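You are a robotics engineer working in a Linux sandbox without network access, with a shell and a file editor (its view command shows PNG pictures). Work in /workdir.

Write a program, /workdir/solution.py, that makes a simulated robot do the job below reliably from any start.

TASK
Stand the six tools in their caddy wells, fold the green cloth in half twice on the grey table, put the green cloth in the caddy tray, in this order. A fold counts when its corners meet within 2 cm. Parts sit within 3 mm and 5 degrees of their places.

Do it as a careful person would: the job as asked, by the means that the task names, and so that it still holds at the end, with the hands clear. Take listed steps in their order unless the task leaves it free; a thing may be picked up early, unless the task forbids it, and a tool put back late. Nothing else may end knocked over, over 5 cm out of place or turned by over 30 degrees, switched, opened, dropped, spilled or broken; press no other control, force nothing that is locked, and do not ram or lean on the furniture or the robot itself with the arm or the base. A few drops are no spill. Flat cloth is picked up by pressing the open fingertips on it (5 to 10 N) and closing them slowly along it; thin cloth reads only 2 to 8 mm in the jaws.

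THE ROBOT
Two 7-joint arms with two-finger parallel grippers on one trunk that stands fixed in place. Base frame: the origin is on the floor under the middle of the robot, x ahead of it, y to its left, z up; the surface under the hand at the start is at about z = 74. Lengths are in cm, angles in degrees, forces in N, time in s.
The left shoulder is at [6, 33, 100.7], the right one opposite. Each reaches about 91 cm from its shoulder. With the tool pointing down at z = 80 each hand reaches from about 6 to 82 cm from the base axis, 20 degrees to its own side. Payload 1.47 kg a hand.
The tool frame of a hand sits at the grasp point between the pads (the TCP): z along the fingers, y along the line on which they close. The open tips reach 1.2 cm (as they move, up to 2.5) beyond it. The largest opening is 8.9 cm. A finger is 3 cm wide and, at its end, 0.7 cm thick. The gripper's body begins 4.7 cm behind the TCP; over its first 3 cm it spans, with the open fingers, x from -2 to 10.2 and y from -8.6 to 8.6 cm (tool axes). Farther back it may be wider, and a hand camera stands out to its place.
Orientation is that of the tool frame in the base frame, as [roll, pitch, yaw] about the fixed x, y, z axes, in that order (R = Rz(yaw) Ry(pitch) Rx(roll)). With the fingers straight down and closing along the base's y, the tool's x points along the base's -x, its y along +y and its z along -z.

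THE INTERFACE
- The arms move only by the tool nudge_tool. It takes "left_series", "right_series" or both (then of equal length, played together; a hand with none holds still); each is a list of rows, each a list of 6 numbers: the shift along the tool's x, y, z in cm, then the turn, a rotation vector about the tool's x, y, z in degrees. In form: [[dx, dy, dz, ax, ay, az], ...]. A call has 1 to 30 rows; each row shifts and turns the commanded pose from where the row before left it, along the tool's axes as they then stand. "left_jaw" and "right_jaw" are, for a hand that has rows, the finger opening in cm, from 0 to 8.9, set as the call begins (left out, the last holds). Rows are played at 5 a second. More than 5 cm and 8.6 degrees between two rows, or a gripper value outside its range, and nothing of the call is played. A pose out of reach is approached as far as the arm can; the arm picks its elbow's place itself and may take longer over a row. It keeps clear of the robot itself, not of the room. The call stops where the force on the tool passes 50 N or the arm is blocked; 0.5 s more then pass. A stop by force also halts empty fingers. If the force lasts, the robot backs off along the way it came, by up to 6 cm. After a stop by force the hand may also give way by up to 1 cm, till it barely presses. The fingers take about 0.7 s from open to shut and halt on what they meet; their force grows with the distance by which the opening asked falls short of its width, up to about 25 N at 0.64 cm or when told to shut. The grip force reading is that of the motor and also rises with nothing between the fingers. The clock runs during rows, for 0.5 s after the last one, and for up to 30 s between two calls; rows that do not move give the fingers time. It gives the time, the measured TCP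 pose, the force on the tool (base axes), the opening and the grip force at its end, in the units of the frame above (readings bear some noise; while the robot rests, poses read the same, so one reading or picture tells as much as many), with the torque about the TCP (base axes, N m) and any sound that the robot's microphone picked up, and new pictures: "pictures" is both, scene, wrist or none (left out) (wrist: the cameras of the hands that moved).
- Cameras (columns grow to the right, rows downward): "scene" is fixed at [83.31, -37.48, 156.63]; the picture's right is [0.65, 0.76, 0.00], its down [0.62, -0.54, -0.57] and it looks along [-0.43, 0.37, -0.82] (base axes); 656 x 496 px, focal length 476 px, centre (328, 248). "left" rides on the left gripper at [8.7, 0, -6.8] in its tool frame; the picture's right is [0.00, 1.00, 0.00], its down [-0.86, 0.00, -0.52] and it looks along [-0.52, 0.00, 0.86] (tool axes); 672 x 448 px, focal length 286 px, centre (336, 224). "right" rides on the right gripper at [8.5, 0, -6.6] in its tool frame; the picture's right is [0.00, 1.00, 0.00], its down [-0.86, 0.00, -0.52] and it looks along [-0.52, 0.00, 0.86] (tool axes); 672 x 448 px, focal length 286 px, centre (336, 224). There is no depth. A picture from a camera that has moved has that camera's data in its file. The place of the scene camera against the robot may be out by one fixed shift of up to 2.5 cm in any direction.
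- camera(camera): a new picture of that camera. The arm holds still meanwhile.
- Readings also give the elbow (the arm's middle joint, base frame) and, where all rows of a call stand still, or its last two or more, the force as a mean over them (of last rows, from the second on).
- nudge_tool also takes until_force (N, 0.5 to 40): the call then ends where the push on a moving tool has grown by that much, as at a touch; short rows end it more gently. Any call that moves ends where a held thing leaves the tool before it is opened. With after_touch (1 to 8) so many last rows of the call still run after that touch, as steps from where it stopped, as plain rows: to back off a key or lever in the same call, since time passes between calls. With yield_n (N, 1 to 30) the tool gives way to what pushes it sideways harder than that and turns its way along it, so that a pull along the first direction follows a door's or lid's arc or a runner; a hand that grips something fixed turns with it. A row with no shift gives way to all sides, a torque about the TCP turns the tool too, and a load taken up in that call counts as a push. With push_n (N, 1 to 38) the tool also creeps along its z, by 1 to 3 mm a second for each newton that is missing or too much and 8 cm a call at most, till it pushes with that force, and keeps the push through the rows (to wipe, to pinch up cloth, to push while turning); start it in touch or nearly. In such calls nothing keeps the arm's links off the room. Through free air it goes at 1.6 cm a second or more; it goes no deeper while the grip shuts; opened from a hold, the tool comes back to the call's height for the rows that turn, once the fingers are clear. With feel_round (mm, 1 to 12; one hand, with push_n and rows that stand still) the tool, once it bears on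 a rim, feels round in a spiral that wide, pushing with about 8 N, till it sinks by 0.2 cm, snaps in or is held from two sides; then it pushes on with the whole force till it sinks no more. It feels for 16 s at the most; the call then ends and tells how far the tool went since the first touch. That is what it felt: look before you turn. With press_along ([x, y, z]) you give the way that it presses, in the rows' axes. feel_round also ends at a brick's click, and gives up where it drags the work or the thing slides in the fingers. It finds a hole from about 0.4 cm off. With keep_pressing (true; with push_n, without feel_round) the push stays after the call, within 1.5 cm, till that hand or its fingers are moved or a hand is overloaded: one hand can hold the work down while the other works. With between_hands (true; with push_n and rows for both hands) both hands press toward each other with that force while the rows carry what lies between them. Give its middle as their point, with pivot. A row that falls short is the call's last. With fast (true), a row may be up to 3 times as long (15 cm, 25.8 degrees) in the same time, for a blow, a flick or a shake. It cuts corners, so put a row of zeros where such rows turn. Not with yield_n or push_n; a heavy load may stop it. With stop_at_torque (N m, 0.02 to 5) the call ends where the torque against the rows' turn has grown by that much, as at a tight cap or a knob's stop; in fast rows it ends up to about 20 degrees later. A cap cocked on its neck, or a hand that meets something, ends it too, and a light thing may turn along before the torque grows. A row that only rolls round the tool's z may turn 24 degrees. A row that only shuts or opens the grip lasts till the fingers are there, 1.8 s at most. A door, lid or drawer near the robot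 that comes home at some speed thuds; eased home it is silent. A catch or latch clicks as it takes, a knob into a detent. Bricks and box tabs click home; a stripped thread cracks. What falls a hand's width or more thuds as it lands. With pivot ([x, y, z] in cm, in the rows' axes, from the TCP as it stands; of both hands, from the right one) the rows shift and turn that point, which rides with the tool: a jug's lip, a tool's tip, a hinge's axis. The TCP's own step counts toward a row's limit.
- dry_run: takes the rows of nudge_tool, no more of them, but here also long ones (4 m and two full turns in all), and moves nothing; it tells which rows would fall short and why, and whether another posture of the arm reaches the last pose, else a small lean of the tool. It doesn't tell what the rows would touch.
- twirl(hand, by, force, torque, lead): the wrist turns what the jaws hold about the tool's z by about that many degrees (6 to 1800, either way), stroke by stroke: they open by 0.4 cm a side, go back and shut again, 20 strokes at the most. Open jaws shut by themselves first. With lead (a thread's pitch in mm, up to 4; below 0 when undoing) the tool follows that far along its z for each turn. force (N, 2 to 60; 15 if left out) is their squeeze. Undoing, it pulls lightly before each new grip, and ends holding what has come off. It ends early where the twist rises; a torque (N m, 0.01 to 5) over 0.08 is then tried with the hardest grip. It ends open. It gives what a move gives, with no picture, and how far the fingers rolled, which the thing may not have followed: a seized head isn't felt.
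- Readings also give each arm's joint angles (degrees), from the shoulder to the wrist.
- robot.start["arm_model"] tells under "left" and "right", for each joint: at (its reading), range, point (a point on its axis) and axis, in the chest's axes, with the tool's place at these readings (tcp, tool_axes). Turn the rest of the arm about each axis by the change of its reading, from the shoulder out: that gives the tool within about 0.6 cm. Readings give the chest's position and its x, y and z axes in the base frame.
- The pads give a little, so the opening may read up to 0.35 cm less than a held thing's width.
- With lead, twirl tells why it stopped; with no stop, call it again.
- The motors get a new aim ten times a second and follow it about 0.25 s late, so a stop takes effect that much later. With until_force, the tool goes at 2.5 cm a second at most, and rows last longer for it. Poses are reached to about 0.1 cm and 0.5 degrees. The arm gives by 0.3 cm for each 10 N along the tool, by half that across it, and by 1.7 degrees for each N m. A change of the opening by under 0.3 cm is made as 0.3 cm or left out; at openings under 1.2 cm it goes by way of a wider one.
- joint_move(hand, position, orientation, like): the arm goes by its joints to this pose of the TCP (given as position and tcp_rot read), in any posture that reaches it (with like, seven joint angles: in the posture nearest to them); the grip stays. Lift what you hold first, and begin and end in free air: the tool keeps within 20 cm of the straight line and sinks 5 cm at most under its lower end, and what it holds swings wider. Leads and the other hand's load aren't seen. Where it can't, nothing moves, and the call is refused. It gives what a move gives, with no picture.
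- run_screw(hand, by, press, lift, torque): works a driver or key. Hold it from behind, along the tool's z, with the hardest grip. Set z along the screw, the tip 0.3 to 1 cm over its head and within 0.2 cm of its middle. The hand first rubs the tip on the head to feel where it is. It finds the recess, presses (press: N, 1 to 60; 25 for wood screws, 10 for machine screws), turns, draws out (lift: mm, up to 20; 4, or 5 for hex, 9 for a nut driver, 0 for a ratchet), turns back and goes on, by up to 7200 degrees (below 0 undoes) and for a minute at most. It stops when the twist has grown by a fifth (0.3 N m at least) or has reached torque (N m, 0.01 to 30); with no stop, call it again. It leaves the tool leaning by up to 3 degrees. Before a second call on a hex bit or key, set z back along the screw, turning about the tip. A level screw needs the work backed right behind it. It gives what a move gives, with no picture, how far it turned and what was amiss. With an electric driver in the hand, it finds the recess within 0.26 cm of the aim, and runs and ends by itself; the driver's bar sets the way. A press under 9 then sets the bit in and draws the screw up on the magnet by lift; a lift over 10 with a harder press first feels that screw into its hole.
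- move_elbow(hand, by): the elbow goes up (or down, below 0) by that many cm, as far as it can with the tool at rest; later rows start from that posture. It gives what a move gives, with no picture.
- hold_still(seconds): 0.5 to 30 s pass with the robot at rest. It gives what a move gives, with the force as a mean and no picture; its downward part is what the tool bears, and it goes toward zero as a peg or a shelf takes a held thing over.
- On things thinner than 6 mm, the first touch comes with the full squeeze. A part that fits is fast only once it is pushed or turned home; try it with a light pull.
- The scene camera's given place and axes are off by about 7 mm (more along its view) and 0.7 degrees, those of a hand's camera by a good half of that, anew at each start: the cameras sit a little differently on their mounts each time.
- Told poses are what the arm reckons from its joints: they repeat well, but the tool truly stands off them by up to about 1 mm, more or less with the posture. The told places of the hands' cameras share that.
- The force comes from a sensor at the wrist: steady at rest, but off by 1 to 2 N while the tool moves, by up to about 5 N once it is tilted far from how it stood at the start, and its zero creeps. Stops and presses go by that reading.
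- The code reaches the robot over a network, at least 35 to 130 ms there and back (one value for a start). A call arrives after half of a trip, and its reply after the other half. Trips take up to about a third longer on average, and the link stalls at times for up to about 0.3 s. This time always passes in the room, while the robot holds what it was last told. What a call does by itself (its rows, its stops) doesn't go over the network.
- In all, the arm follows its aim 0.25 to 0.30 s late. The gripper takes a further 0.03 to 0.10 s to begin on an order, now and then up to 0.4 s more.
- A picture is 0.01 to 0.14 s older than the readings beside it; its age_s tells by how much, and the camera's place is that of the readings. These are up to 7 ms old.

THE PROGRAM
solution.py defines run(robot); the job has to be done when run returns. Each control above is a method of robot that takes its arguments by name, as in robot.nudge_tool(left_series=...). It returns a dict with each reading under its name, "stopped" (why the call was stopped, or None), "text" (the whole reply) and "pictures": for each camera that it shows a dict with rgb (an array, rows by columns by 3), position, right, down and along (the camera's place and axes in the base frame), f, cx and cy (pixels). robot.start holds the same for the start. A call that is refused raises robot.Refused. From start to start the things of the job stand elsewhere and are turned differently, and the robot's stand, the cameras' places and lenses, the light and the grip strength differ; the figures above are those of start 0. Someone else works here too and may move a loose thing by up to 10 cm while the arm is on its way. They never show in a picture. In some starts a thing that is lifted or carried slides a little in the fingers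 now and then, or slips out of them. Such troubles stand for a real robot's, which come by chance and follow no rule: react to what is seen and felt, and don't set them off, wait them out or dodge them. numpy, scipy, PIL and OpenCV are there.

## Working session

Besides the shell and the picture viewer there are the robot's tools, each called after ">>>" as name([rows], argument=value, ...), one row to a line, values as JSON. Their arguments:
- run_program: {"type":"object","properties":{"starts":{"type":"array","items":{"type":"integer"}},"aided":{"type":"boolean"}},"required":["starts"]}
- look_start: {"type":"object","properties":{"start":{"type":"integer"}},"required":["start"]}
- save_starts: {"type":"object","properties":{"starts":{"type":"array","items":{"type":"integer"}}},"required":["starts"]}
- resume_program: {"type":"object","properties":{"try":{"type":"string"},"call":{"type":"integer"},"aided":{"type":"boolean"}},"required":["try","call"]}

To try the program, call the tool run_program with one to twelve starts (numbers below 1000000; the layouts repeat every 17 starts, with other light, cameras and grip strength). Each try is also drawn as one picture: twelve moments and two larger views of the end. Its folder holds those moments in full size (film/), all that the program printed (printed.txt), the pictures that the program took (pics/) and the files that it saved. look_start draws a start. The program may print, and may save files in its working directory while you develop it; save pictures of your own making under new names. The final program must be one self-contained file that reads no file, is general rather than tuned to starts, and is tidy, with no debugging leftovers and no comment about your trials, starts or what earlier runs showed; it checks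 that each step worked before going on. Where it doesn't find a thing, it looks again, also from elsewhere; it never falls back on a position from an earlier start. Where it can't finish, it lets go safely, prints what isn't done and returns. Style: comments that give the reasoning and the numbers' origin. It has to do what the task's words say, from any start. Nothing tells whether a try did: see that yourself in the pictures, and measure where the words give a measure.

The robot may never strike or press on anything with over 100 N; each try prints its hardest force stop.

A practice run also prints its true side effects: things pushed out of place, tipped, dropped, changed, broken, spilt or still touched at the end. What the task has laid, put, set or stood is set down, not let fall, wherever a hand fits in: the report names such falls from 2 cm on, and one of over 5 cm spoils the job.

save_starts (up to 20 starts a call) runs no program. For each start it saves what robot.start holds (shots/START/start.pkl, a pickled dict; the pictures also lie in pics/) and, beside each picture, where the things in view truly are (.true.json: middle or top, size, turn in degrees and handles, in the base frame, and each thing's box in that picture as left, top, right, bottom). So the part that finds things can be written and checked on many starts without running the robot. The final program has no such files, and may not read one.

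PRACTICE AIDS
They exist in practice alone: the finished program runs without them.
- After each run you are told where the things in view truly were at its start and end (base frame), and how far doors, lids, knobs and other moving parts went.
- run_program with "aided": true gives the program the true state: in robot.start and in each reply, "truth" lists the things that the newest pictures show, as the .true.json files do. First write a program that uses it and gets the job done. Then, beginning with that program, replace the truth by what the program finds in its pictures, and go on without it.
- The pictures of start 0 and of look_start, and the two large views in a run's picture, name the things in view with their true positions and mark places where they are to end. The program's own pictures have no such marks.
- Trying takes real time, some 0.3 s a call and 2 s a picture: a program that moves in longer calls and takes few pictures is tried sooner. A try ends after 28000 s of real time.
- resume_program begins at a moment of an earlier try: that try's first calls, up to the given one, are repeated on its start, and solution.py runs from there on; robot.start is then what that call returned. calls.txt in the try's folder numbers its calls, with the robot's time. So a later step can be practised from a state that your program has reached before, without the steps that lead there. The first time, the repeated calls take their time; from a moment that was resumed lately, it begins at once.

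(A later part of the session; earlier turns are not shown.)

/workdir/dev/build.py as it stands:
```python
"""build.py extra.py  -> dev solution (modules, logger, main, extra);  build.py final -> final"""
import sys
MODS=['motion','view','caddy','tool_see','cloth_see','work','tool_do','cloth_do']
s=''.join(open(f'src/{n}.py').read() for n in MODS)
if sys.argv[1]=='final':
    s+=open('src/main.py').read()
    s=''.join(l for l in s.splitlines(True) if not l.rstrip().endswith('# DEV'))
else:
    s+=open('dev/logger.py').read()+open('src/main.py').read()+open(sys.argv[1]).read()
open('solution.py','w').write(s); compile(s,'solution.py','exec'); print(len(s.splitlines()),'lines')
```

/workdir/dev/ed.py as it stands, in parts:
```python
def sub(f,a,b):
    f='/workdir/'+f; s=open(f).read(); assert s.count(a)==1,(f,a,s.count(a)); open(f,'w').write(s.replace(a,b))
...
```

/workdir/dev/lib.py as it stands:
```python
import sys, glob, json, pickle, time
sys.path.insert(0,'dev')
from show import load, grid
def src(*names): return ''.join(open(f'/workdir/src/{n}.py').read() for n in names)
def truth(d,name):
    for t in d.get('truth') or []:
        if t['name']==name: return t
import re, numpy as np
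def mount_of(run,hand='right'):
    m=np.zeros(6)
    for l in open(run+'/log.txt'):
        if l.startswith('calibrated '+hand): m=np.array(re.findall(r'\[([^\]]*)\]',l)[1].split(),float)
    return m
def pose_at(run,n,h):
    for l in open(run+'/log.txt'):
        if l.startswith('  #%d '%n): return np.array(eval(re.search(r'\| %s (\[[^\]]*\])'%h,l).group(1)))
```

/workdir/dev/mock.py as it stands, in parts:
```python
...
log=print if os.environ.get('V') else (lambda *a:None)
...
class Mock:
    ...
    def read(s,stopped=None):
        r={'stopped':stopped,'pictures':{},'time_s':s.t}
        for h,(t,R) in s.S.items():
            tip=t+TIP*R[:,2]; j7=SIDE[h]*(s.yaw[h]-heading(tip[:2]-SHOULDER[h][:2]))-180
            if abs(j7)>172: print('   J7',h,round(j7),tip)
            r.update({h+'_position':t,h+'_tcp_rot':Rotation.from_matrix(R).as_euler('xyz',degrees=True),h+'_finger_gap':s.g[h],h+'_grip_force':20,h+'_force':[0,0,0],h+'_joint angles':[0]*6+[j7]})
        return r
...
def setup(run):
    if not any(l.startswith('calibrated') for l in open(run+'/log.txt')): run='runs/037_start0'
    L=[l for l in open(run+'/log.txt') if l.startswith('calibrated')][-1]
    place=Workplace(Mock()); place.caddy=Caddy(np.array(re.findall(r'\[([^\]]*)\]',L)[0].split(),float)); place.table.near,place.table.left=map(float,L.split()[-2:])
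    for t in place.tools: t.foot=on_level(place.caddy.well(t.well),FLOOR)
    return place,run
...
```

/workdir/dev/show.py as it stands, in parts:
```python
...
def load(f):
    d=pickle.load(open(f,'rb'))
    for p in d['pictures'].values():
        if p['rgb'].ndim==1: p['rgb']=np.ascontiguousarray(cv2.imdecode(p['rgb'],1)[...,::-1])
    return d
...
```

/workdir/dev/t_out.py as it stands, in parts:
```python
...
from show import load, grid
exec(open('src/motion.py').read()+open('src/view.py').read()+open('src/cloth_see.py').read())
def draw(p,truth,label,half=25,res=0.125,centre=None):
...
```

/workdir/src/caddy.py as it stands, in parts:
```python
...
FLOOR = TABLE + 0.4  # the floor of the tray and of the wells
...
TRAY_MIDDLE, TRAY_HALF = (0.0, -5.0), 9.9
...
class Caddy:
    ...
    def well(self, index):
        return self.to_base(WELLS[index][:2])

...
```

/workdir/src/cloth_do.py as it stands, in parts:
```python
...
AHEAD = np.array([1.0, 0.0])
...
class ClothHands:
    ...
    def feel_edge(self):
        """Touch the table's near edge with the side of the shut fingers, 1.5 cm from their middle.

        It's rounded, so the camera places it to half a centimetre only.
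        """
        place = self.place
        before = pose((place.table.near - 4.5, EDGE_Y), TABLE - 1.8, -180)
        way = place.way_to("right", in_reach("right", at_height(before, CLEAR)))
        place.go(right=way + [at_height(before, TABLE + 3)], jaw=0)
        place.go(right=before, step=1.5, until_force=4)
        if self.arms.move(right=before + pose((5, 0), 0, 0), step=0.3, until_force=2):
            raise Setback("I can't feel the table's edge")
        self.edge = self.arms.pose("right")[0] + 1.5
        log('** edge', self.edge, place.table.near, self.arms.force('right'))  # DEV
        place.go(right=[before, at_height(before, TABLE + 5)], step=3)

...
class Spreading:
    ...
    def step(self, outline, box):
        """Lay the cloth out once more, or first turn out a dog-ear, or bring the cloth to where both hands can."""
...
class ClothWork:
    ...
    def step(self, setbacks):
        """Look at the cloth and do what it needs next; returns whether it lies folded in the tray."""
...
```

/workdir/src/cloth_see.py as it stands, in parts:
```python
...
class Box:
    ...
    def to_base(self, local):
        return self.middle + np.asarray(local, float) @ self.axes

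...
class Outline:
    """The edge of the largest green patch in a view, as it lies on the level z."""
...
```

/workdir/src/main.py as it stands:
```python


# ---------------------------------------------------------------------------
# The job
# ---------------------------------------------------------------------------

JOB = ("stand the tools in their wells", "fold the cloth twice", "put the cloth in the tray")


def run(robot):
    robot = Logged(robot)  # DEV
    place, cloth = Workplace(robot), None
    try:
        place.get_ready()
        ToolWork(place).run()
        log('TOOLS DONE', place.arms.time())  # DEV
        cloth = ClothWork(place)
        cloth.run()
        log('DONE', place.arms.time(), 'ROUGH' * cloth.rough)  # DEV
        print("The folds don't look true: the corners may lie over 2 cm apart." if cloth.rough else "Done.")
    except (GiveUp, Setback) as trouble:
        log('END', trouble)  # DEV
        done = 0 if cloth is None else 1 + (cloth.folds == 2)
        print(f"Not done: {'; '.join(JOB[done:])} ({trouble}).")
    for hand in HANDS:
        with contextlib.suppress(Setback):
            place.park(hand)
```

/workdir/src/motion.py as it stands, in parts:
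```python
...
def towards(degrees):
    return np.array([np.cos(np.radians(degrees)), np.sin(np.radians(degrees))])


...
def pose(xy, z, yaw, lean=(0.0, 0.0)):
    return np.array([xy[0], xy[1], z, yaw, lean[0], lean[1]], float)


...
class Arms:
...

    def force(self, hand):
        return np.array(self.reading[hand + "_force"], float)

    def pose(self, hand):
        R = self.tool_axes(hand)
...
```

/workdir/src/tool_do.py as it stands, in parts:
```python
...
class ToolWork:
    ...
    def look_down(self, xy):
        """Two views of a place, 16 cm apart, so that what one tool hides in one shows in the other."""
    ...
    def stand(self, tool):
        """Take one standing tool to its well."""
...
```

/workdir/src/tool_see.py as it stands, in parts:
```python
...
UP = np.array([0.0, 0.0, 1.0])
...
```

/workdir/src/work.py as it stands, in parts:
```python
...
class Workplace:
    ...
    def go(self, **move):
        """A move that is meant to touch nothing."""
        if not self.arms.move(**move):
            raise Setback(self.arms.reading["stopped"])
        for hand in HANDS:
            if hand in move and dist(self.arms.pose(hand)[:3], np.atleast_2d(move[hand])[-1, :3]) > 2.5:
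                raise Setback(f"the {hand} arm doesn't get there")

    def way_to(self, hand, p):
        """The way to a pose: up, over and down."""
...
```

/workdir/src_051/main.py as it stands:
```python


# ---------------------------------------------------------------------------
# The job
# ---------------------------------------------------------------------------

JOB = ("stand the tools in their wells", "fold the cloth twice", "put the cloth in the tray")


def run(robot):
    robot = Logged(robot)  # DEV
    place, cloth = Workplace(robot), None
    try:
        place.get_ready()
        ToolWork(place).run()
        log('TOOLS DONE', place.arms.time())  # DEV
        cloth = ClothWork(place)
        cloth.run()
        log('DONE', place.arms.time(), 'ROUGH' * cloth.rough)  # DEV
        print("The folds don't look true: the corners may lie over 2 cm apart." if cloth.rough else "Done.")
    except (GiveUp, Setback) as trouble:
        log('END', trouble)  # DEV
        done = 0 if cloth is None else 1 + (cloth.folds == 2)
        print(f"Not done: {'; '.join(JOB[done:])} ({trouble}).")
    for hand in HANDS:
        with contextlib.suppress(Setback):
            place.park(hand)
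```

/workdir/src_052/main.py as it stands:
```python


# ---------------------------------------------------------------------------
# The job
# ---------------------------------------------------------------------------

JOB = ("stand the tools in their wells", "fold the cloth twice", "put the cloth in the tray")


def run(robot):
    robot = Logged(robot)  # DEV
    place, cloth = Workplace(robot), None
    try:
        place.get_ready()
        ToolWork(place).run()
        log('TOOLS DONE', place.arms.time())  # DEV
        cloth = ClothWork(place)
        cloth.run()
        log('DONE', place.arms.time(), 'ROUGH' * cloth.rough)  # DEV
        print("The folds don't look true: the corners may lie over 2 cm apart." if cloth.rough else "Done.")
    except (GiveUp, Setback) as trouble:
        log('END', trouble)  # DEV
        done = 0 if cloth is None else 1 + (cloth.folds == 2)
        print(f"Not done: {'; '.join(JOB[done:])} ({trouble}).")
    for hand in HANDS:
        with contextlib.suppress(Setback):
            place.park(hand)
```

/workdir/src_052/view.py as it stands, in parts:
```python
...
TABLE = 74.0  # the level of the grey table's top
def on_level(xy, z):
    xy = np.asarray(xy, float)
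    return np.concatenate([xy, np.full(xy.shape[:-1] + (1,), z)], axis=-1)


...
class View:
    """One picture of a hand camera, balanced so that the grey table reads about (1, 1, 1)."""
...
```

```bash
cd /workdir && cat src/view.py src/caddy.py src/tool_see.py
```

```text
# ---------------------------------------------------------------------------
# Pictures
# ---------------------------------------------------------------------------

TABLE = 74.0  # the level of the grey table's top


def on_level(xy, z):
    xy = np.asarray(xy, float)
    return np.concatenate([xy, np.full(xy.shape[:-1] + (1,), z)], axis=-1)


def sample(image, pixels):
    """The image's values at (column, row) places of any shape."""
    flat = np.clip(pixels.reshape(-1, 2), -2, 4000).astype(np.float32)
    padded = np.zeros((-len(flat) % 1024 + len(flat), 2), np.float32)
    padded[:len(flat)] = flat
    values = cv2.remap(image, padded.reshape(-1, 1024, 2), None, cv2.INTER_LINEAR, borderMode=cv2.BORDER_REPLICATE)
    return values.reshape(-1, *image.shape[2:])[:len(flat)].reshape(pixels.shape[:-1] + image.shape[2:])


class View:
    """One picture of a hand camera, balanced so that the grey table reads about (1, 1, 1)."""

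    def __init__(self, picture, mount=np.zeros(6)):
        self.told_origin = np.array(picture["position"], float)
        self.told_axes = np.column_stack([picture["right"], picture["down"], picture["along"]])
        self.set_mount(mount)
        self.focal = picture["f"]
        self.centre = np.array([picture["cx"], picture["cy"]]) - 0.5
        rgb = picture["rgb"].astype(np.float32)
        self.size = np.array(rgb.shape[1::-1])

        # The greys ahead of the robot's own dark base (x > 25) are the table's and the caddy's.
        some = rgb[::4, ::4]
        ahead = self.on_plane(4 * np.indices(some.shape[:2])[::-1].transpose(1, 2, 0), TABLE)[..., 0] > 25
        grey = some[ahead & (np.ptp(some, axis=2) < 0.32 * some.max(axis=2)) & (some.max(axis=2) > 45)]
        if len(grey) < 100:
            grey = np.full((1, 3), 140.0)
        self.rgb = rgb / np.float32(np.median(grey / grey[:, 1:2], axis=0) * np.percentile(grey[:, 1], 80))
        self.shade = cv2.GaussianBlur(np.log(self.rgb.mean(axis=2) + 0.08), (0, 0), 0.7)
        self.maps = {}
        self.clear = np.ones(rgb.shape[:2], np.float32)  # 0 where the hand's own fingers are

    def hide_fingers(self, tips, tool_axes, opening):
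        for box, side in itertools.product(hand_boxes(opening)[:3], (1, -1)):
            corners = np.array(list(itertools.product(*box.T))) * (1, side, 1) + (0, -0.1 * side, 0.1)
            outline = np.clip(self.pixels(tips + corners @ tool_axes.T), -3000, 3000)
            cv2.fillConvexPoly(self.clear, cv2.convexHull(outline.astype(np.int32)), 0.0)

    def set_mount(self, mount):
        """Correct the camera's told place by a shift (cm) and a turn (degrees) in its own axes."""
        self.origin = self.told_origin + self.told_axes @ mount[:3]
        self.axes = self.told_axes @ Rotation.from_rotvec(mount[3:], degrees=True).as_matrix()

    def pixels(self, points):
        local = (np.asarray(points) - self.origin) @ self.axes
        return self.centre + self.focal * local[..., :2] / np.maximum(local[..., 2:], 1e-3)

    def on_plane(self, pixels, z):
        """Where the pixels' rays meet the level z, as x, y."""
        flat = (np.asarray(pixels, float) - self.centre) / self.focal
        rays = flat @ self.axes[:, :2].T + self.axes[:, 2]
        return self.origin[:2] + rays[..., :2] * (z - self.origin[2]) / np.minimum(rays[..., 2:], -1e-3)

    def inside(self, pixels, margin=2):
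        return np.all((pixels >= margin) & (pixels <= self.size - 1 - margin), axis=-1)


def strongest_step(image, pixels, normals, within):
    """Where the image rises most steeply along each normal, `within` pixels either way, and how steeply."""
    offsets = np.arange(-within - 0.5, within + 0.75, 0.5)
    line = sample(image, pixels[:, None] + offsets[:, None] * normals[:, None])
    slope = line[:, 2:] - line[:, :-2]
    peak = np.clip(np.argmax(slope, axis=1), 1, slope.shape[1] - 2)
    before, at, after = (slope[np.arange(len(peak)), peak + k] for k in (-1, 0, 1))
    fine = np.clip((before - after) / np.minimum(2 * (before - 2 * at + after), -1e-6), -1, 1)
    found = pixels + (offsets[peak + 1] + 0.5 * fine)[:, None] * normals
    return found, np.where((at >= before) & (at >= after), at, 0.0)


class Table:
    """The grey table's near and left edges, which run along the base's axes, from all views so far."""

    def __init__(self):
        self.xs, self.ys = np.arange(10, 60, 0.5), np.arange(-50, 55, 0.5)
        self.cells = np.stack(np.meshgrid(self.xs, self.ys, indexing="ij"), axis=-1)
        self.seen, self.grey = np.zeros((2,) + self.cells.shape[:2])
        self.near = self.left = None

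    def add(self, view, caddy):
        pixels = view.pixels(on_level(self.cells, TABLE))
        rgb = sample(cv2.blur(view.rgb, (3, 3)), pixels)
        bright = rgb.max(axis=2)
        # The caddy and the cloth hide the table; the floor and the bench are wood, the robot's base is dark.
        seen = view.inside(pixels) & (sample(view.clear, pixels) > 0.5) & (caddy.outside(self.cells) > 1.5)
        seen &= rgb[..., 1] < 1.15 * rgb[..., ::2].max(axis=2)
        self.seen += seen
        self.grey += seen & (np.ptp(rgb, axis=2) < 0.17 * bright) & (bright > 0.6)
        # Each edge is where it parts the grey cells from the others best.
        surplus = np.sign(2 * self.grey - self.seen)
        self.left = self.ys[np.argmax(np.cumsum(surplus[self.xs > 28].sum(axis=0)))]
        self.left = max(self.left, caddy.corners()[:, 1].max())  # the caddy may stand flush with that edge
        self.near = self.xs[np.argmin(np.cumsum(surplus[:, self.ys < self.left].sum(axis=1)))] + 0.5

    def inside(self, xy):
        """How far the points lie inside these two edges."""
        xy = np.asarray(xy, float)
        return np.minimum(xy[..., 0] - self.near, self.left - xy[..., 1])


# ---------------------------------------------------------------------------
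# Seeing the caddy
#
# Its own frame: the origin in its middle, the first axis across it and the
# second from the tray toward the wells. Its sizes are measured in close views.
# ---------------------------------------------------------------------------

RIM = TABLE + 2.4    # the top of the tray's walls and of the block of wells
FLOOR = TABLE + 0.4  # the floor of the tray and of the wells
HALF_WIDTH, HALF_LENGTH = 10.3, 15.3
TRAY_MIDDLE, TRAY_HALF = (0.0, -5.0), 9.9
# Middle and radius of each well, from the narrowest to the widest.
WELLS = [(-6.42, 7.2, 0.91), (-0.41, 7.2, 1.11), (6.01, 7.2, 1.38),
         (-6.42, 12.2, 1.62), (-0.41, 12.2, 2.12), (6.01, 12.2, 2.52)]
WELL_POINTS = 30


def caddy_edges():
    """Points on the caddy's edges, and the way from the dark to the light side at each."""
    ring = towards(np.arange(WELL_POINTS) * 360 / WELL_POINTS).T
    # What shows of a well is the lower edge of its chamfer, 0.2 cm down.
    points = [on_level((u, w) + radius * ring, RIM - 0.2) for u, w, radius in WELLS]
    normals = [ring] * len(WELLS)
    for normal in towards(np.arange(0, 360, 90)).T:
        out, half = (abs(v) @ (HALF_WIDTH, HALF_LENGTH) for v in (normal, across(normal)))
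        along = np.arange(1.2 - half, half - 1.2, 0.5)
        points.append(on_level(out * normal + along[:, None] * across(normal), RIM))
        normals.append(np.tile(normal, (len(along), 1)))
    return np.vstack(points), np.vstack(normals)


EDGE_POINTS, EDGE_NORMALS = caddy_edges()


class Caddy:
    def __init__(self, place):
        self.place = np.array(place, float)  # x, y, yaw
        self.middle, self.yaw = self.place[:2], self.place[2]
        self.axes = np.array([towards(self.yaw), towards(self.yaw + 90)])

    def to_base(self, local):
        return self.middle + np.asarray(local, float) @ self.axes

    def to_own(self, xy):
        return (np.asarray(xy, float) - self.middle) @ self.axes.T

    def well(self, index):
        return self.to_base(WELLS[index][:2])

    def corners(self):
        return self.to_base(np.array([(1, 1), (-1, 1), (-1, -1), (1, -1)]) * (HALF_WIDTH, HALF_LENGTH))

    def outside(self, xy):
        """How far the points lie outside the caddy (below 0: over it)."""
        over = np.abs(self.to_own(xy)) - (HALF_WIDTH, HALF_LENGTH)
        return np.linalg.norm(np.maximum(over, 0), axis=-1) + np.minimum(over.max(axis=-1), 0)

    def sunk(self, xy):
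        """How deep a thing that stands at that place is in a well."""
        return RIM - FLOOR if any(dist(xy[:2], self.well(k)) < 0.5 for k in range(len(WELLS))) else 0.0

    def level(self, xy):
        """The height of what a thing stands on at that place."""
        if self.on_block(xy):
            return RIM - self.sunk(xy)
        return TABLE if self.outside(xy) > 0 else FLOOR

    def on_block(self, xy):
        return self.outside(xy) < 0 and self.to_own(xy)[1] > TRAY_MIDDLE[1] + TRAY_HALF

    def rim(self):
        """Balls (x, y, z, radius) along the top of the outer wall."""
        corners = self.corners()
        rim = np.vstack([np.linspace(a, b, 30) for a, b in zip(corners, np.roll(corners, 1, axis=0))])
        return np.c_[on_level(rim, RIM - 0.5), np.full(len(rim), 0.5)]

    def ground(self, xy):
        """Points on what lies round that place, as balls, but for the patch that the fingers come down on."""
        spots = xy[:2] + np.array(list(itertools.product(np.arange(-18, 19, 1.5), repeat=2)))
        points = np.c_[spots, [self.level(spot) for spot in spots], np.zeros(len(spots))]
        return np.vstack([self.rim(), points[(np.linalg.norm(spots - xy[:2], axis=1) > 5.5) | (points[:, 2] > FLOOR)]])

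    def edges(self):
        return np.c_[self.to_base(EDGE_POINTS[:, :2]), EDGE_POINTS[:, 2]], EDGE_NORMALS @ self.axes


def spot_caddy(view, near=None):
    """The caddy's rough place in a view, by sliding its edges over the view as seen from above."""
    cell = 0.3
    centre, half, yaws = ((44.0, 5.0), 48, np.arange(0, 360, 3)) if near is None else (
        near.middle, 22, near.yaw + np.arange(-3, 3.1, 1.5))
    steps = np.arange(-half, half, cell)
    grid = np.stack(np.meshgrid(centre[0] + steps, centre[1] + steps, indexing="ij"), axis=-1)
    pixels = view.pixels(on_level(grid, RIM))
    slopes = np.array(np.gradient(cv2.GaussianBlur(sample(view.shade, pixels), (0, 0), 0.8)))
    slopes *= view.inside(pixels) / (np.hypot(*slopes) + 0.04)
    best, reach = (0.0, None), int(19 / cell)
    for yaw in yaws:
        points, normals = Caddy((0, 0, yaw)).edges()
        cells = tuple(np.round(points[:, :2].T / cell).astype(int) + reach)
        score = 0.0
        for slope, part in zip(slopes, normals.T):
            kernel = np.zeros((2 * reach + 1,) * 2, np.float32)
            np.add.at(kernel, cells, part / len(points))
            score = score + cv2.filter2D(slope.astype(np.float32), -1, kernel, borderType=cv2.BORDER_CONSTANT)
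        if near is not None:
            score[np.linalg.norm(grid - centre, axis=-1) > 3] = 0
        if score.max() > best[0]:
            best = score.max(), Caddy((*grid.reshape(-1, 2)[score.argmax()], yaw))
    return best


def edge_score(view, caddy):
    """The share of the caddy's edges in the view at which the picture goes from dark to light."""
    points, normals = caddy.edges()
    inner, outer = (view.pixels(points + on_level(way * normals, 0.0)) for way in (-0.25, 0.25))
    shown = view.inside(outer) & (sample(view.clear, outer) > 0.5)
    return np.sum((sample(view.shade, outer) - sample(view.shade, inner))[shown] > 0.08) / max(shown.sum(), 60)


def measure_edges(view, caddy, within):
    """The caddy's edge points that the view shows: which, where and their normals in the picture."""
    points, normals = caddy.edges()
    pixels = view.pixels(points)
    along = view.pixels(points + 0.05 * on_level(across(normals.T).T, 0.0)) - pixels
    sideways = across(along.T).T / (np.linalg.norm(along, axis=1, keepdims=True) + 1e-9)
    found, step = strongest_step(view.shade, pixels, sideways, within)
    # Seen from an edge's dark side, a well shows its wall and the outline hides its own.
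    to_camera = view.origin - points
    shown = (to_camera[:, :2] * normals).sum(axis=1) < -0.04 * to_camera[:, 2]
    good = shown & view.inside(pixels, 6) & (sample(view.clear, pixels) > 0.5) & (step > 0.05)
    return good, found[good], sideways[good]


def fit_caddy(views, edges, caddy, mount, leeway):
    """The caddy's place and the camera's mount that explain the edges best, and the share of edges that fit."""
    def misses(guess):
        points = Caddy(guess[:3]).edges()[0]
        errors = [(guess[3:] - mount) / leeway]
        for view, (which, found, sideways) in zip(views, edges):
            view.set_mount(guess[3:])
            errors.append(((view.pixels(points[which]) - found) * sideways).sum(axis=1))
        return np.concatenate(errors)

    fit = least_squares(misses, np.r_[caddy.place, mount], loss="soft_l1", f_scale=0.3, max_nfev=30)
    errors = misses(fit.x)[6:]
    return Caddy(fit.x[:3]), fit.x[3:], np.sum(np.abs(errors) < 0.6) / max(len(errors), 60)


def trace_caddy(view, caddy, mount, leeway):
    """Draw the caddy onto its edges in one view, ever more closely."""
    trial = mount
    for within in (5, 3, 2):
        view.set_mount(trial)
        edges = measure_edges(view, caddy, within)
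        caddy, trial, share = fit_caddy([view], [edges], caddy, mount, leeway)
    view.set_mount(mount)
    return caddy, edges, share


def well_middle(view, caddy, index):
    """The middle of an empty well by its own rim, which is surer there than the fit of the whole caddy."""
    which, found, sideways = measure_edges(view, caddy, 3)
    own = np.flatnonzero(which) // WELL_POINTS == index
    points = caddy.edges()[0][which][own]

    def misses(shift):
        off = view.pixels(points + on_level(shift, 0.0)) - found[own]
        return np.r_[(off * sideways[own]).sum(axis=1), shift / 0.2]

    return caddy.well(index) + least_squares(misses, np.zeros(2), loss="soft_l1", f_scale=0.3).x


# ---------------------------------------------------------------------------
# Seeing the tools
# ---------------------------------------------------------------------------

UP = np.array([0.0, 0.0, 1.0])
UPRIGHT = np.cos(np.radians(12))  # a tool that seems to lean by less stands on its foot
NO_FIT = (0.0, None, UP)          # likeness, foot, axis


class Tool:
    """A round tool, known by its colour and its profile (both measured in close views).

    `profile` lists (height, radius, whether the piece from there up has the
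    tool's colour); `hue` and `spread` are in degrees; `vivid` is the colour's
    saturation; `usual` is the likeness that a clear view of it gives; `grip`
    is how far above the foot the fingertips take it; `top` is 1 if its top is
    light and -1 if it's dark.
    """

    def __init__(self, name, well, hue, spread, vivid, usual, grip, top, profile):
        self.name, self.well, self.usual, self.grip, self.top = name, well, usual, grip, top
        self.hue, self.spread, self.vivid = hue, spread, vivid
        self.heights, self.radii, self.coloured = np.array(profile, float).T
        self.radius, self.length = self.radii.max(), self.heights[-1]
        self.foot, self.axis = None, UP
        self.sunk = 0.0       # how much of it a well hides
        self.doubted = False  # whether the last try to take it failed

    def standing(self):
        return self.axis[2] > UPRIGHT

    def stands_low(self):
        """Whether it stands on the table or on the floor of the tray or of a well."""
        return self.foot is not None and self.standing() and self.foot[2] < RIM - 1

    def balls(self):
        """Balls (x, y, z, radius) that fill the tool's outline: a row of rings of small ones."""
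        heights = np.linspace(0.2, self.length - 0.2, int(self.length / 0.6))
        points = self.rings(self.foot, self.axis, heights, np.interp(heights, self.heights, self.radii) - 0.2, 30)
        return np.c_[points.reshape(-1, 3), np.full(points.size // 3, 0.25)]

    @staticmethod
    def rings(foot, axis, heights, radii, step):
        side = unit(np.cross(axis, (0.6, 0.8, 0.0) if abs(axis[2]) > 0.7 else UP))
        ring = towards(np.arange(0, 360, step)).T @ np.array([side, np.cross(axis, side)])
        return foot + heights[:, None, None] * axis + radii[:, None, None] * ring

    def colour_map(self, view):
        """1 where a pixel has the tool's colour and 0 where not."""
        if self.name not in view.maps:
            hue, saturation, value = cv2.split(cv2.cvtColor(view.rgb, cv2.COLOR_RGB2HSV))
            vivid = saturation * value / (value + 0.05) / self.vivid
            vivid = np.clip(np.minimum(1.6 * vivid - 0.4, 7 - 4 * vivid), 0, 1)
            near = np.clip(3 - 2 * np.abs(wrap(hue - self.hue)) / self.spread, 0, 1)
            view.maps[self.name] = cv2.GaussianBlur(vivid * near, (0, 0), 0.8)
        return view.maps[self.name]

    def draw(self, view, foot, axis, corner, size, sunk):
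        """The tool's coloured pieces as the view would show them, in a window of the picture."""
        rings = self.rings(foot, axis, np.maximum(self.heights, sunk), self.radii, 12)
        # Drawn three times as fine, with four more bits for the corners' places.
        pixels = np.clip((view.pixels(rings) - corner + 1 / 3) * 48, -1e6, 1e6).astype(np.int32)
        canvas = np.zeros((3 * size[1], 3 * size[0]), np.uint8)
        level = (view.origin - foot) @ axis
        for k in np.argsort(-np.abs(self.heights[1:] + self.heights[:-1] - 2 * level)):
            if self.heights[k + 1] > sunk:
                hull = cv2.convexHull(pixels[k:k + 2].reshape(-1, 2))
                cv2.fillConvexPoly(canvas, hull, 255 * int(self.coloured[k]), 8, 4)
        return cv2.resize(canvas, tuple(size), interpolation=cv2.INTER_AREA).astype(np.float32) / 255

    def blot(self, view, mask):
        """Set the mask to 0 where the view shows this tool."""
        rings = self.rings(self.foot, self.axis, np.maximum(self.heights, self.sunk), self.radii + 0.15, 20)
        pixels = np.clip(view.pixels(rings), -3000, 3000).astype(np.int32)
        for k in range(len(pixels) - 1):
            cv2.fillConvexPoly(mask, cv2.convexHull(pixels[k:k + 2].reshape(-1, 2)), 0.0)


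def the_tools():
    """The six tools, those of the wells' far row first: so each can be carried low to its well."""
    return [
        Tool("putty pot", 5, 41, 9, 0.7, 0.95, 2.9, 1, [(0, 2.4, 1), (4.0, 2.4, 1), (4.0, 2.5, 1), (5.0, 2.5, 1)]),
        Tool("screen spray", 3, 165, 24, 0.45, 0.86, 4.4, 0,
             [(0, 1.5, 0), (2.8, 1.5, 1), (6.2, 1.5, 0), (7.0, 1.5, 0), (7.6, 0.92, 1), (10.2, 0.92, 1)]),
        Tool("air blower", 4, 219, 15, 0.62, 0.93, 4.1, -1,
             [(0, 1.7, 1), (0.7, 2.0, 1), (4.6, 2.0, 1), (5.9, 1.6, 1), (6.8, 0.65, 0), (10.8, 0.22, 0)]),
        Tool("lens fluid bottle", 0, 21, 11, 0.55, 0.7, 2.7, -1,
             [(0, 0.75, 1), (2.3, 0.8, 0), (3.6, 0.8, 1), (3.9, 0.8, 1), (4.3, 0.56, 0), (4.9, 0.56, 0),
              (6.1, 0.35, 0)]),
        Tool("red lens brush", 1, 2, 7, 0.56, 0.85, 3.4, -1,
             [(0, 0.92, 1), (5.5, 1.0, 1), (5.7, 0.82, 0), (6.2, 0.82, 0), (8.2, 1.0, 0), (8.9, 0.7, 0)]),
        Tool("swab tube", 2, 344, 11, 0.38, 0.8, 4.6, 1, [(0, 1.28, 1), (7.2, 1.28, 0), (8.2, 1.3, 0)])]


class Match:
    """One tool against its colour in some views, leaving out the fingers and the other tools."""

    def __init__(self, tool, views, others=()):
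        self.tool, self.views = tool, views
        self.masks = [view.clear.copy() for view in views]
        for other in others:
            for view, mask in zip(views, self.masks):
                other.blot(view, mask)

    def likeness_near(self, foot, axis, sunk=0.0):
        """A function that tells the likeness (1 at best) for poses within about 1 cm of this one."""
        tool, windows = self.tool, []
        ends = foot + np.outer((0, tool.length), axis)
        box = (ends[:, None] + (tool.radius + 1) * np.vstack([np.eye(3), -np.eye(3)])).reshape(-1, 3)
        for view, mask in zip(self.views, self.masks):
            corner = np.clip(view.pixels(box).min(axis=0), 0, view.size).astype(int)
            end = np.clip(view.pixels(box).max(axis=0), 0, view.size).astype(int)
            if min(end - corner) > 4:
                window = slice(corner[1], end[1]), slice(corner[0], end[0])
                windows.append((view, corner, end - corner, mask[window], (tool.colour_map(view) * mask)[window]))

        def likeness(foot, axis):
            both, either = 0.0, 20.0  # a few pixels alone are no match
            for view, corner, size, mask, colour in windows:
                drawn = tool.draw(view, foot, axis, corner, size, sunk)
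                both += 2 * float((drawn * colour).sum())
                either += float((drawn * mask).sum() + colour.sum())
            return both / either
        return likeness

    def likeness(self, foot, axis, sunk=0.0):
        return self.likeness_near(foot, axis, sunk)(foot, axis)

    def adjust(self, foot, axis, shifts, turns=(), step=0.3, sunk=0.0, fault=lambda foot, axis: 0.0):
        """Shift the tool along `shifts` and turn it about `turns` till it fits best: likeness, foot, axis."""
        likeness, half = self.likeness_near(foot, axis, sunk), self.tool.length / 2
        basis = np.array([np.r_[v, 0, 0, 0] for v in shifts] + [np.r_[0, 0, 0, v] for v in turns], float)

        def moved(amounts):
            change = amounts @ basis
            turned = Rotation.from_rotvec(change[3:] / half).apply(axis)
            return foot + change[:3] + (axis - turned) * half, turned

        start = np.zeros(len(basis))
        options = {"initial_simplex": np.vstack([start, step * np.eye(len(basis))]), "xatol": 0.01, "fatol": 1e-3,
                   "maxfev": 60 * len(basis)}
        fit = minimize(lambda amounts: fault(*moved(amounts)) - likeness(*moved(amounts)), start,
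                       method="Nelder-Mead", options=options)
        return (-fit.fun, *moved(fit.x))

    def upright(self, xy, caddy, step=0.3):
        """The best fit of the tool standing near xy."""
        level = caddy.level(xy)
        return self.adjust(on_level(xy, level), UP, np.eye(3)[:2], step=step, sunk=caddy.sunk(xy))

    def tilted(self, foot, axis, caddy):
        """The best fit of the tool near that pose, free to lean or lie any way with its lowest point on the ground."""
        def afloat(foot, axis):
            middles = foot + np.outer(self.tool.heights, axis)
            lows = middles[:, 2] - self.tool.radii * np.linalg.norm(axis[:2])
            xy = middles[lows.argmin(), :2]
            return 0.0 if caddy.on_block(xy) else 0.1 * abs(lows.min() - caddy.level(xy))

        for step in (1.0, 0.3):
            side = unit(np.cross(UP, axis + (0.01, 0, 0)))
            likeness, foot, axis = self.adjust(foot, axis, np.eye(3), (side, np.cross(side, axis)), step, fault=afloat)
        return likeness, foot, axis

    def right_way_round(self, fit, caddy):
        """The fit of a lying tool or its reverse: its colour looks nearly alike both ways, its top doesn't."""
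        def merit(fit):
            likeness, foot, axis = fit
            top = foot + np.outer(tool.length - np.array([0.3, 0.6, 0.9]), axis)
            return likeness + 0.3 * tool.top * np.mean([sample(view.shade, view.pixels(top)) for view in self.views])

        tool, (_, foot, axis) = self.tool, fit
        pieces = np.flatnonzero(tool.coloured[:-1])
        reverse = self.tilted(foot + (tool.heights[pieces[0]] + tool.heights[pieces[-1] + 1]) * axis, -axis, caddy)
        log('  ends', merit(fit), fit, merit(reverse), reverse)  # DEV
        return (fit[0], *max(fit, reverse, key=merit)[1:])

    def spots(self, view, mask):
        """The pixels where the tool's colour stands out most from what is round it."""
        colour = self.tool.colour_map(view) * mask
        width = view.focal * self.tool.radius / (view.origin[2] - RIM)
        response = cv2.GaussianBlur(colour, (0, 0), 0.6 * width) - cv2.GaussianBlur(colour, (0, 0), 2.5 * width)
        peaks = np.argwhere((response == ndimage.maximum_filter(response, int(2 * width) + 1)) & (response > 0.05))
        return peaks[np.argsort(-response[tuple(peaks.T)])[:4], ::-1]

    def search(self, caddy, table, reach):
        """The best fit on the table within `reach` of the caddy, standing or lying."""
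        tool, upright, flat = self.tool, [], []
        marks = np.arange(0.5, tool.length, 1.0)
        marks = marks[tool.coloured[np.searchsorted(tool.heights, marks) - 1] > 0]
        for view, mask in zip(self.views, self.masks):
            places = view.on_plane(4 * np.indices(view.size // 4).transpose(2, 1, 0) + 1.5, TABLE)
            region = np.float32((table.inside(places) > 1) & (caddy.outside(places) < reach))
            for pixel in self.spots(view, mask * cv2.resize(region, tuple(view.size))):
                level = caddy.level(view.on_plane(pixel, RIM))
                upright += [(on_level(view.on_plane(pixel, level + mark), level), UP) for mark in marks]
                middle = on_level(view.on_plane(pixel, level + tool.radius), level + tool.radius)
                flat += [(middle - np.median(marks) * axis, axis)
                         for axis in on_level(towards(np.arange(0, 360, 20)).T, 0.0)]
        fits = [self.adjust(on_level(caddy.well(tool.well), FLOOR), UP, np.eye(3)[:2], step=0.1, sunk=RIM - FLOOR)]
        for foot, _ in sorted(upright, key=lambda guess: self.likeness(*guess))[-3:]:
            fits.append(self.upright(self.upright(foot[:2], caddy, step=0.6)[1][:2], caddy))
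        best = max(fits, key=lambda fit: fit[0])
        on_block = caddy.on_block(best[1][:2])  # then it may well lean in the mouth of a well
        if on_block or tool.doubted or best[0] < tool.usual - 0.1:
            for guess in sorted(flat, key=lambda guess: self.likeness(*guess))[-4:] + [best[1:]]:
                likeness, foot, axis = self.tilted(*guess, caddy)
                # With three more ways to fit, a tilted pose has to do better; most so one that has nothing to lean on.
                if axis[2] < UPRIGHT and TABLE < foot[2] + axis[2] * tool.length / 2 < RIM + 6:
                    fits.append((likeness - (0.02 if on_block else 0.04 if axis[2] < 0.7 else 0.12), foot, axis))
        best = max((fit for fit in fits if table.inside(fit[1]) > 0), key=lambda fit: fit[0], default=NO_FIT)
        return self.right_way_round(best, caddy) if best[2][2] < 0.7 else best
```

```bash
cd /workdir && cat > dev/mock3.py <<'EOF'
import sys; sys.argv=[sys.argv[0],'none']
exec(open('/workdir/dev/mock.py').read())
DEV_truth=lambda *a:()
rng=np.random.default_rng(1)
for run in ['runs/052_start203','runs/052_start206']:
    place,cal=setup(run); Mock.thick=0
    place.view=lambda h:None
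    w=ToolWork(place)
    w.look_down(place.caddy.middle); print('look', place.arms.pose(w.hand))
    for t in place.tools:
        keep=t.foot
        t.foot=on_level(place.caddy.to_base(TRAY_MIDDLE+rng.uniform(-6,6,2)),FLOOR); t.sunk=0
        w.sight_well=lambda tool,h,y: place.caddy.well(tool.well)
        w.pick=lambda tool,h,y,o: place.go(**{h:place.way_to(h,pose(tool.foot,tool.foot[2]+tool.grip,y))})
        w.in_hand=lambda tool,h,f,along:f
        try: w.stand(t); print(t.name,'ok',place.arms.robot.t)
        except Setback as s: print(t.name,'SB',s)
        t.foot=keep
    # lying
    class M:
        def __init__(s,*a): pass
        def likeness(s,*a): return 1
    Match=M
    for t in place.tools:
        keep=t.foot
        t.axis=on_level(towards(rng.uniform(0,360)),0.); t.foot=on_level(place.caddy.to_base(TRAY_MIDDLE+rng.uniform(-5,5,2)),FLOOR+t.radius)-t.axis*t.length/2
        w.holding=lambda *a:True
        for f in (w.roll_clear,w.raise_up):
            try: f(t); print(t.name,f.__name__,'ok',round(place.arms.robot.t))
            except Setback as s: print(t.name,f.__name__,'SB',s)
        t.foot,t.axis=keep,UP
    # put_in_tray with patted
for run in ['runs/052_start203','runs/052_start204']:
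    for l in open(run+'/log.txt'):
        if not l.startswith('== fold2'): continue
        place,cal=setup(run)
        n=int(l.split()[-1]); d=load(f'{run}/r{n:03d}.pkl'); v=View(d['pictures']['right'],mount_of(cal)); o=Outline(v,TABLE+.48)
        place.view=lambda h:v; place.follow_caddy=lambda *a:place.caddy; c=ClothWork(place); c.hands.look=lambda f:o; c.hands.edge=23.5 if place.table.near>22 else 18.5
        c.folds=2; c.patted=True; c.fold_way=-AHEAD if o.points[:,0].min()>c.hands.edge else towards(45); Mock.thick=.5
        for e in np.arange(-1,1.1,.5):
            c.hands.edge=(23.5 if place.table.near>22 else 18.5)+e; c.folds=2; c.fold_way=-AHEAD if o.points[:,0].min()>c.hands.edge else towards(45); t0=place.arms.robot.t
            try: r=c.step(0); print(run,n,e,r,round(place.arms.robot.t-t0),end=' | ')
            except Setback as s: print('SB',s,end=' | ')
        print()
EOF
cd dev && timeout 500 python3 mock3.py 2>&1 | tail -60
```

```text
look [ 37.54  14.87 100.    51.35   0.    -0.  ]
putty pot ok 20.6
screen spray ok 37.599999999999994
air blower ok 53.79999999999999
lens fluid bottle ok 68.39999999999999
red lens brush ok 81.8
swab tube ok 96.99999999999999
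putty pot roll_clear ok 111
putty pot raise_up ok 140
screen spray roll_clear ok 155
screen spray raise_up ok 187
air blower roll_clear ok 203
air blower raise_up ok 236
lens fluid bottle roll_clear ok 248
lens fluid bottle raise_up ok 276
red lens brush roll_clear ok 291
red lens brush raise_up ok 321
swab tube roll_clear ok 336
swab tube raise_up ok 370
look [ 28.78   7.3  100.    86.36   0.    -0.  ]
putty pot ok 26.0
screen spray ok 44.19999999999999
air blower ok 58.39999999999999
lens fluid bottle ok 71.19999999999999
red lens brush ok 84.6
swab tube ok 96.8
putty pot roll_clear ok 113
putty pot raise_up ok 140
screen spray roll_clear ok 159
screen spray raise_up ok 187
air blower roll_clear ok 207
air blower raise_up ok 240
lens fluid bottle roll_clear ok 254
lens fluid bottle raise_up ok 286
red lens brush roll_clear ok 301
red lens brush raise_up ok 332
swab tube roll_clear ok 348
swab tube raise_up ok 380
runs/052_start203 182 -1.0 False 15 | runs/052_start203 182 -0.5 False 17 | runs/052_start203 182 0.0 False 17 | runs/052_start203 182 0.5 False 17 | runs/052_start203 182 1.0 False 17 | 
runs/052_start203 189 -1.0 False 11 | runs/052_start203 189 -0.5 False 9 | runs/052_start203 189 0.0 False 9 | runs/052_start203 189 0.5 False 40 | runs/052_start203 189 1.0 False 46 | 
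runs/052_start203 196 -1.0 False 10 | runs/052_start203 196 -0.5 False 9 | runs/052_start203 196 0.0 False 40 | runs/052_start203 196 0.5 False 46 | runs/052_start203 196 1.0 False 13 | 
runs/052_start203 216 -1.0 True 0 | runs/052_start203 216 -0.5 True 0 | runs/052_start203 216 0.0 True 0 | runs/052_start203 216 0.5 True 0 | runs/052_start203 216 1.0 True 0 | 
runs/052_start204 165 -1.0 False 15 | runs/052_start204 165 -0.5 False 17 | runs/052_start204 165 0.0 False 17 | runs/052_start204 165 0.5 False 17 | runs/052_start204 165 1.0 False 17 | 
runs/052_start204 174 -1.0 False 10 | runs/052_start204 174 -0.5 False 9 | runs/052_start204 174 0.0 False 40 | runs/052_start204 174 0.5 False 48 | runs/052_start204 174 1.0 False 14 | 
runs/052_start204 193 -1.0 True 0 | runs/052_start204 193 -0.5 True 0 | runs/052_start204 193 0.0 True 0 | runs/052_start204 193 0.5 True 0 | runs/052_start204 193 1.0 True 0 | 
```

```bash
cd /workdir && python3 dev/build.py final && grep -n "DEV\|log(" solution.py | head; awk 'length>120' solution.py | wc -l; python3 - <<'EOF'
import ast,sys
src=open('/workdir/solution.py').read(); t=ast.parse(src)
names={}
for n in ast.walk(t):
    if isinstance(n,ast.Name): names.setdefault(n.id,[0,0])[isinstance(n.ctx,ast.Load)]+=1
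    if isinstance(n,ast.Attribute): names.setdefault(n.attr,[0,0])[isinstance(n.ctx,ast.Load)]+=1
    if isinstance(n,(ast.FunctionDef,ast.ClassDef)): names.setdefault(n.name,[0,0])[0]+=1
print('unused',[k for k,(s,l) in names.items() if s and not l])
import builtins
defined=set(dir(builtins))|{k for k,(s,l) in names.items() if s}|{a.arg for n in ast.walk(t) if isinstance(n,ast.arguments) for a in n.args+n.kwonlyargs+[x for x in (n.vararg,n.kwarg) if x]}|{(a.asname or a.name) for n in ast.walk(t) if isinstance(n,(ast.Import,ast.ImportFrom)) for a in n.names}|{n.name for n in ast.walk(t) if isinstance(n,ast.ExceptHandler)}
print('undefined',{n.id for n in ast.walk(t) if isinstance(n,ast.Name) and n.id not in defined})
EOF
cp -r src src_053; cp solution.py sol_053.py; head -5 runs/052_start203/calls.txt
```

```text
2170 lines
298:        self.shade = cv2.GaussianBlur(np.log(self.rgb.mean(axis=2) + 0.08), (0, 0), 0.7)
0
unused ['__init__', 'force', '_']
undefined set()
1 4.6 s nudge_tool
2 10.7 s nudge_tool
3 14.6 s nudge_tool
4 19.1 s nudge_tool
5 23.7 s nudge_tool
```

```bash
cd /workdir && python3 - <<'EOF'
import sys; sys.path.insert(0,'dev')
from ed import *
sub('src/motion.py','''    def force(self, hand):
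        return np.array(self.reading[hand + "_force"], float)

''','')
sub('src/cloth_do.py',", self.arms.force('right'))",")")
EOF
grep -n "\.force(" src/*.py dev/logger.py dev/m_tip.py; python3 dev/build.py final; rm -r src_053; cp -r src src_053; cp solution.py sol_053.py; python3 -c "import solution; print(solution.run)"
```

```text
2167 lines
<function run at 0x7f64b713cb80>
```

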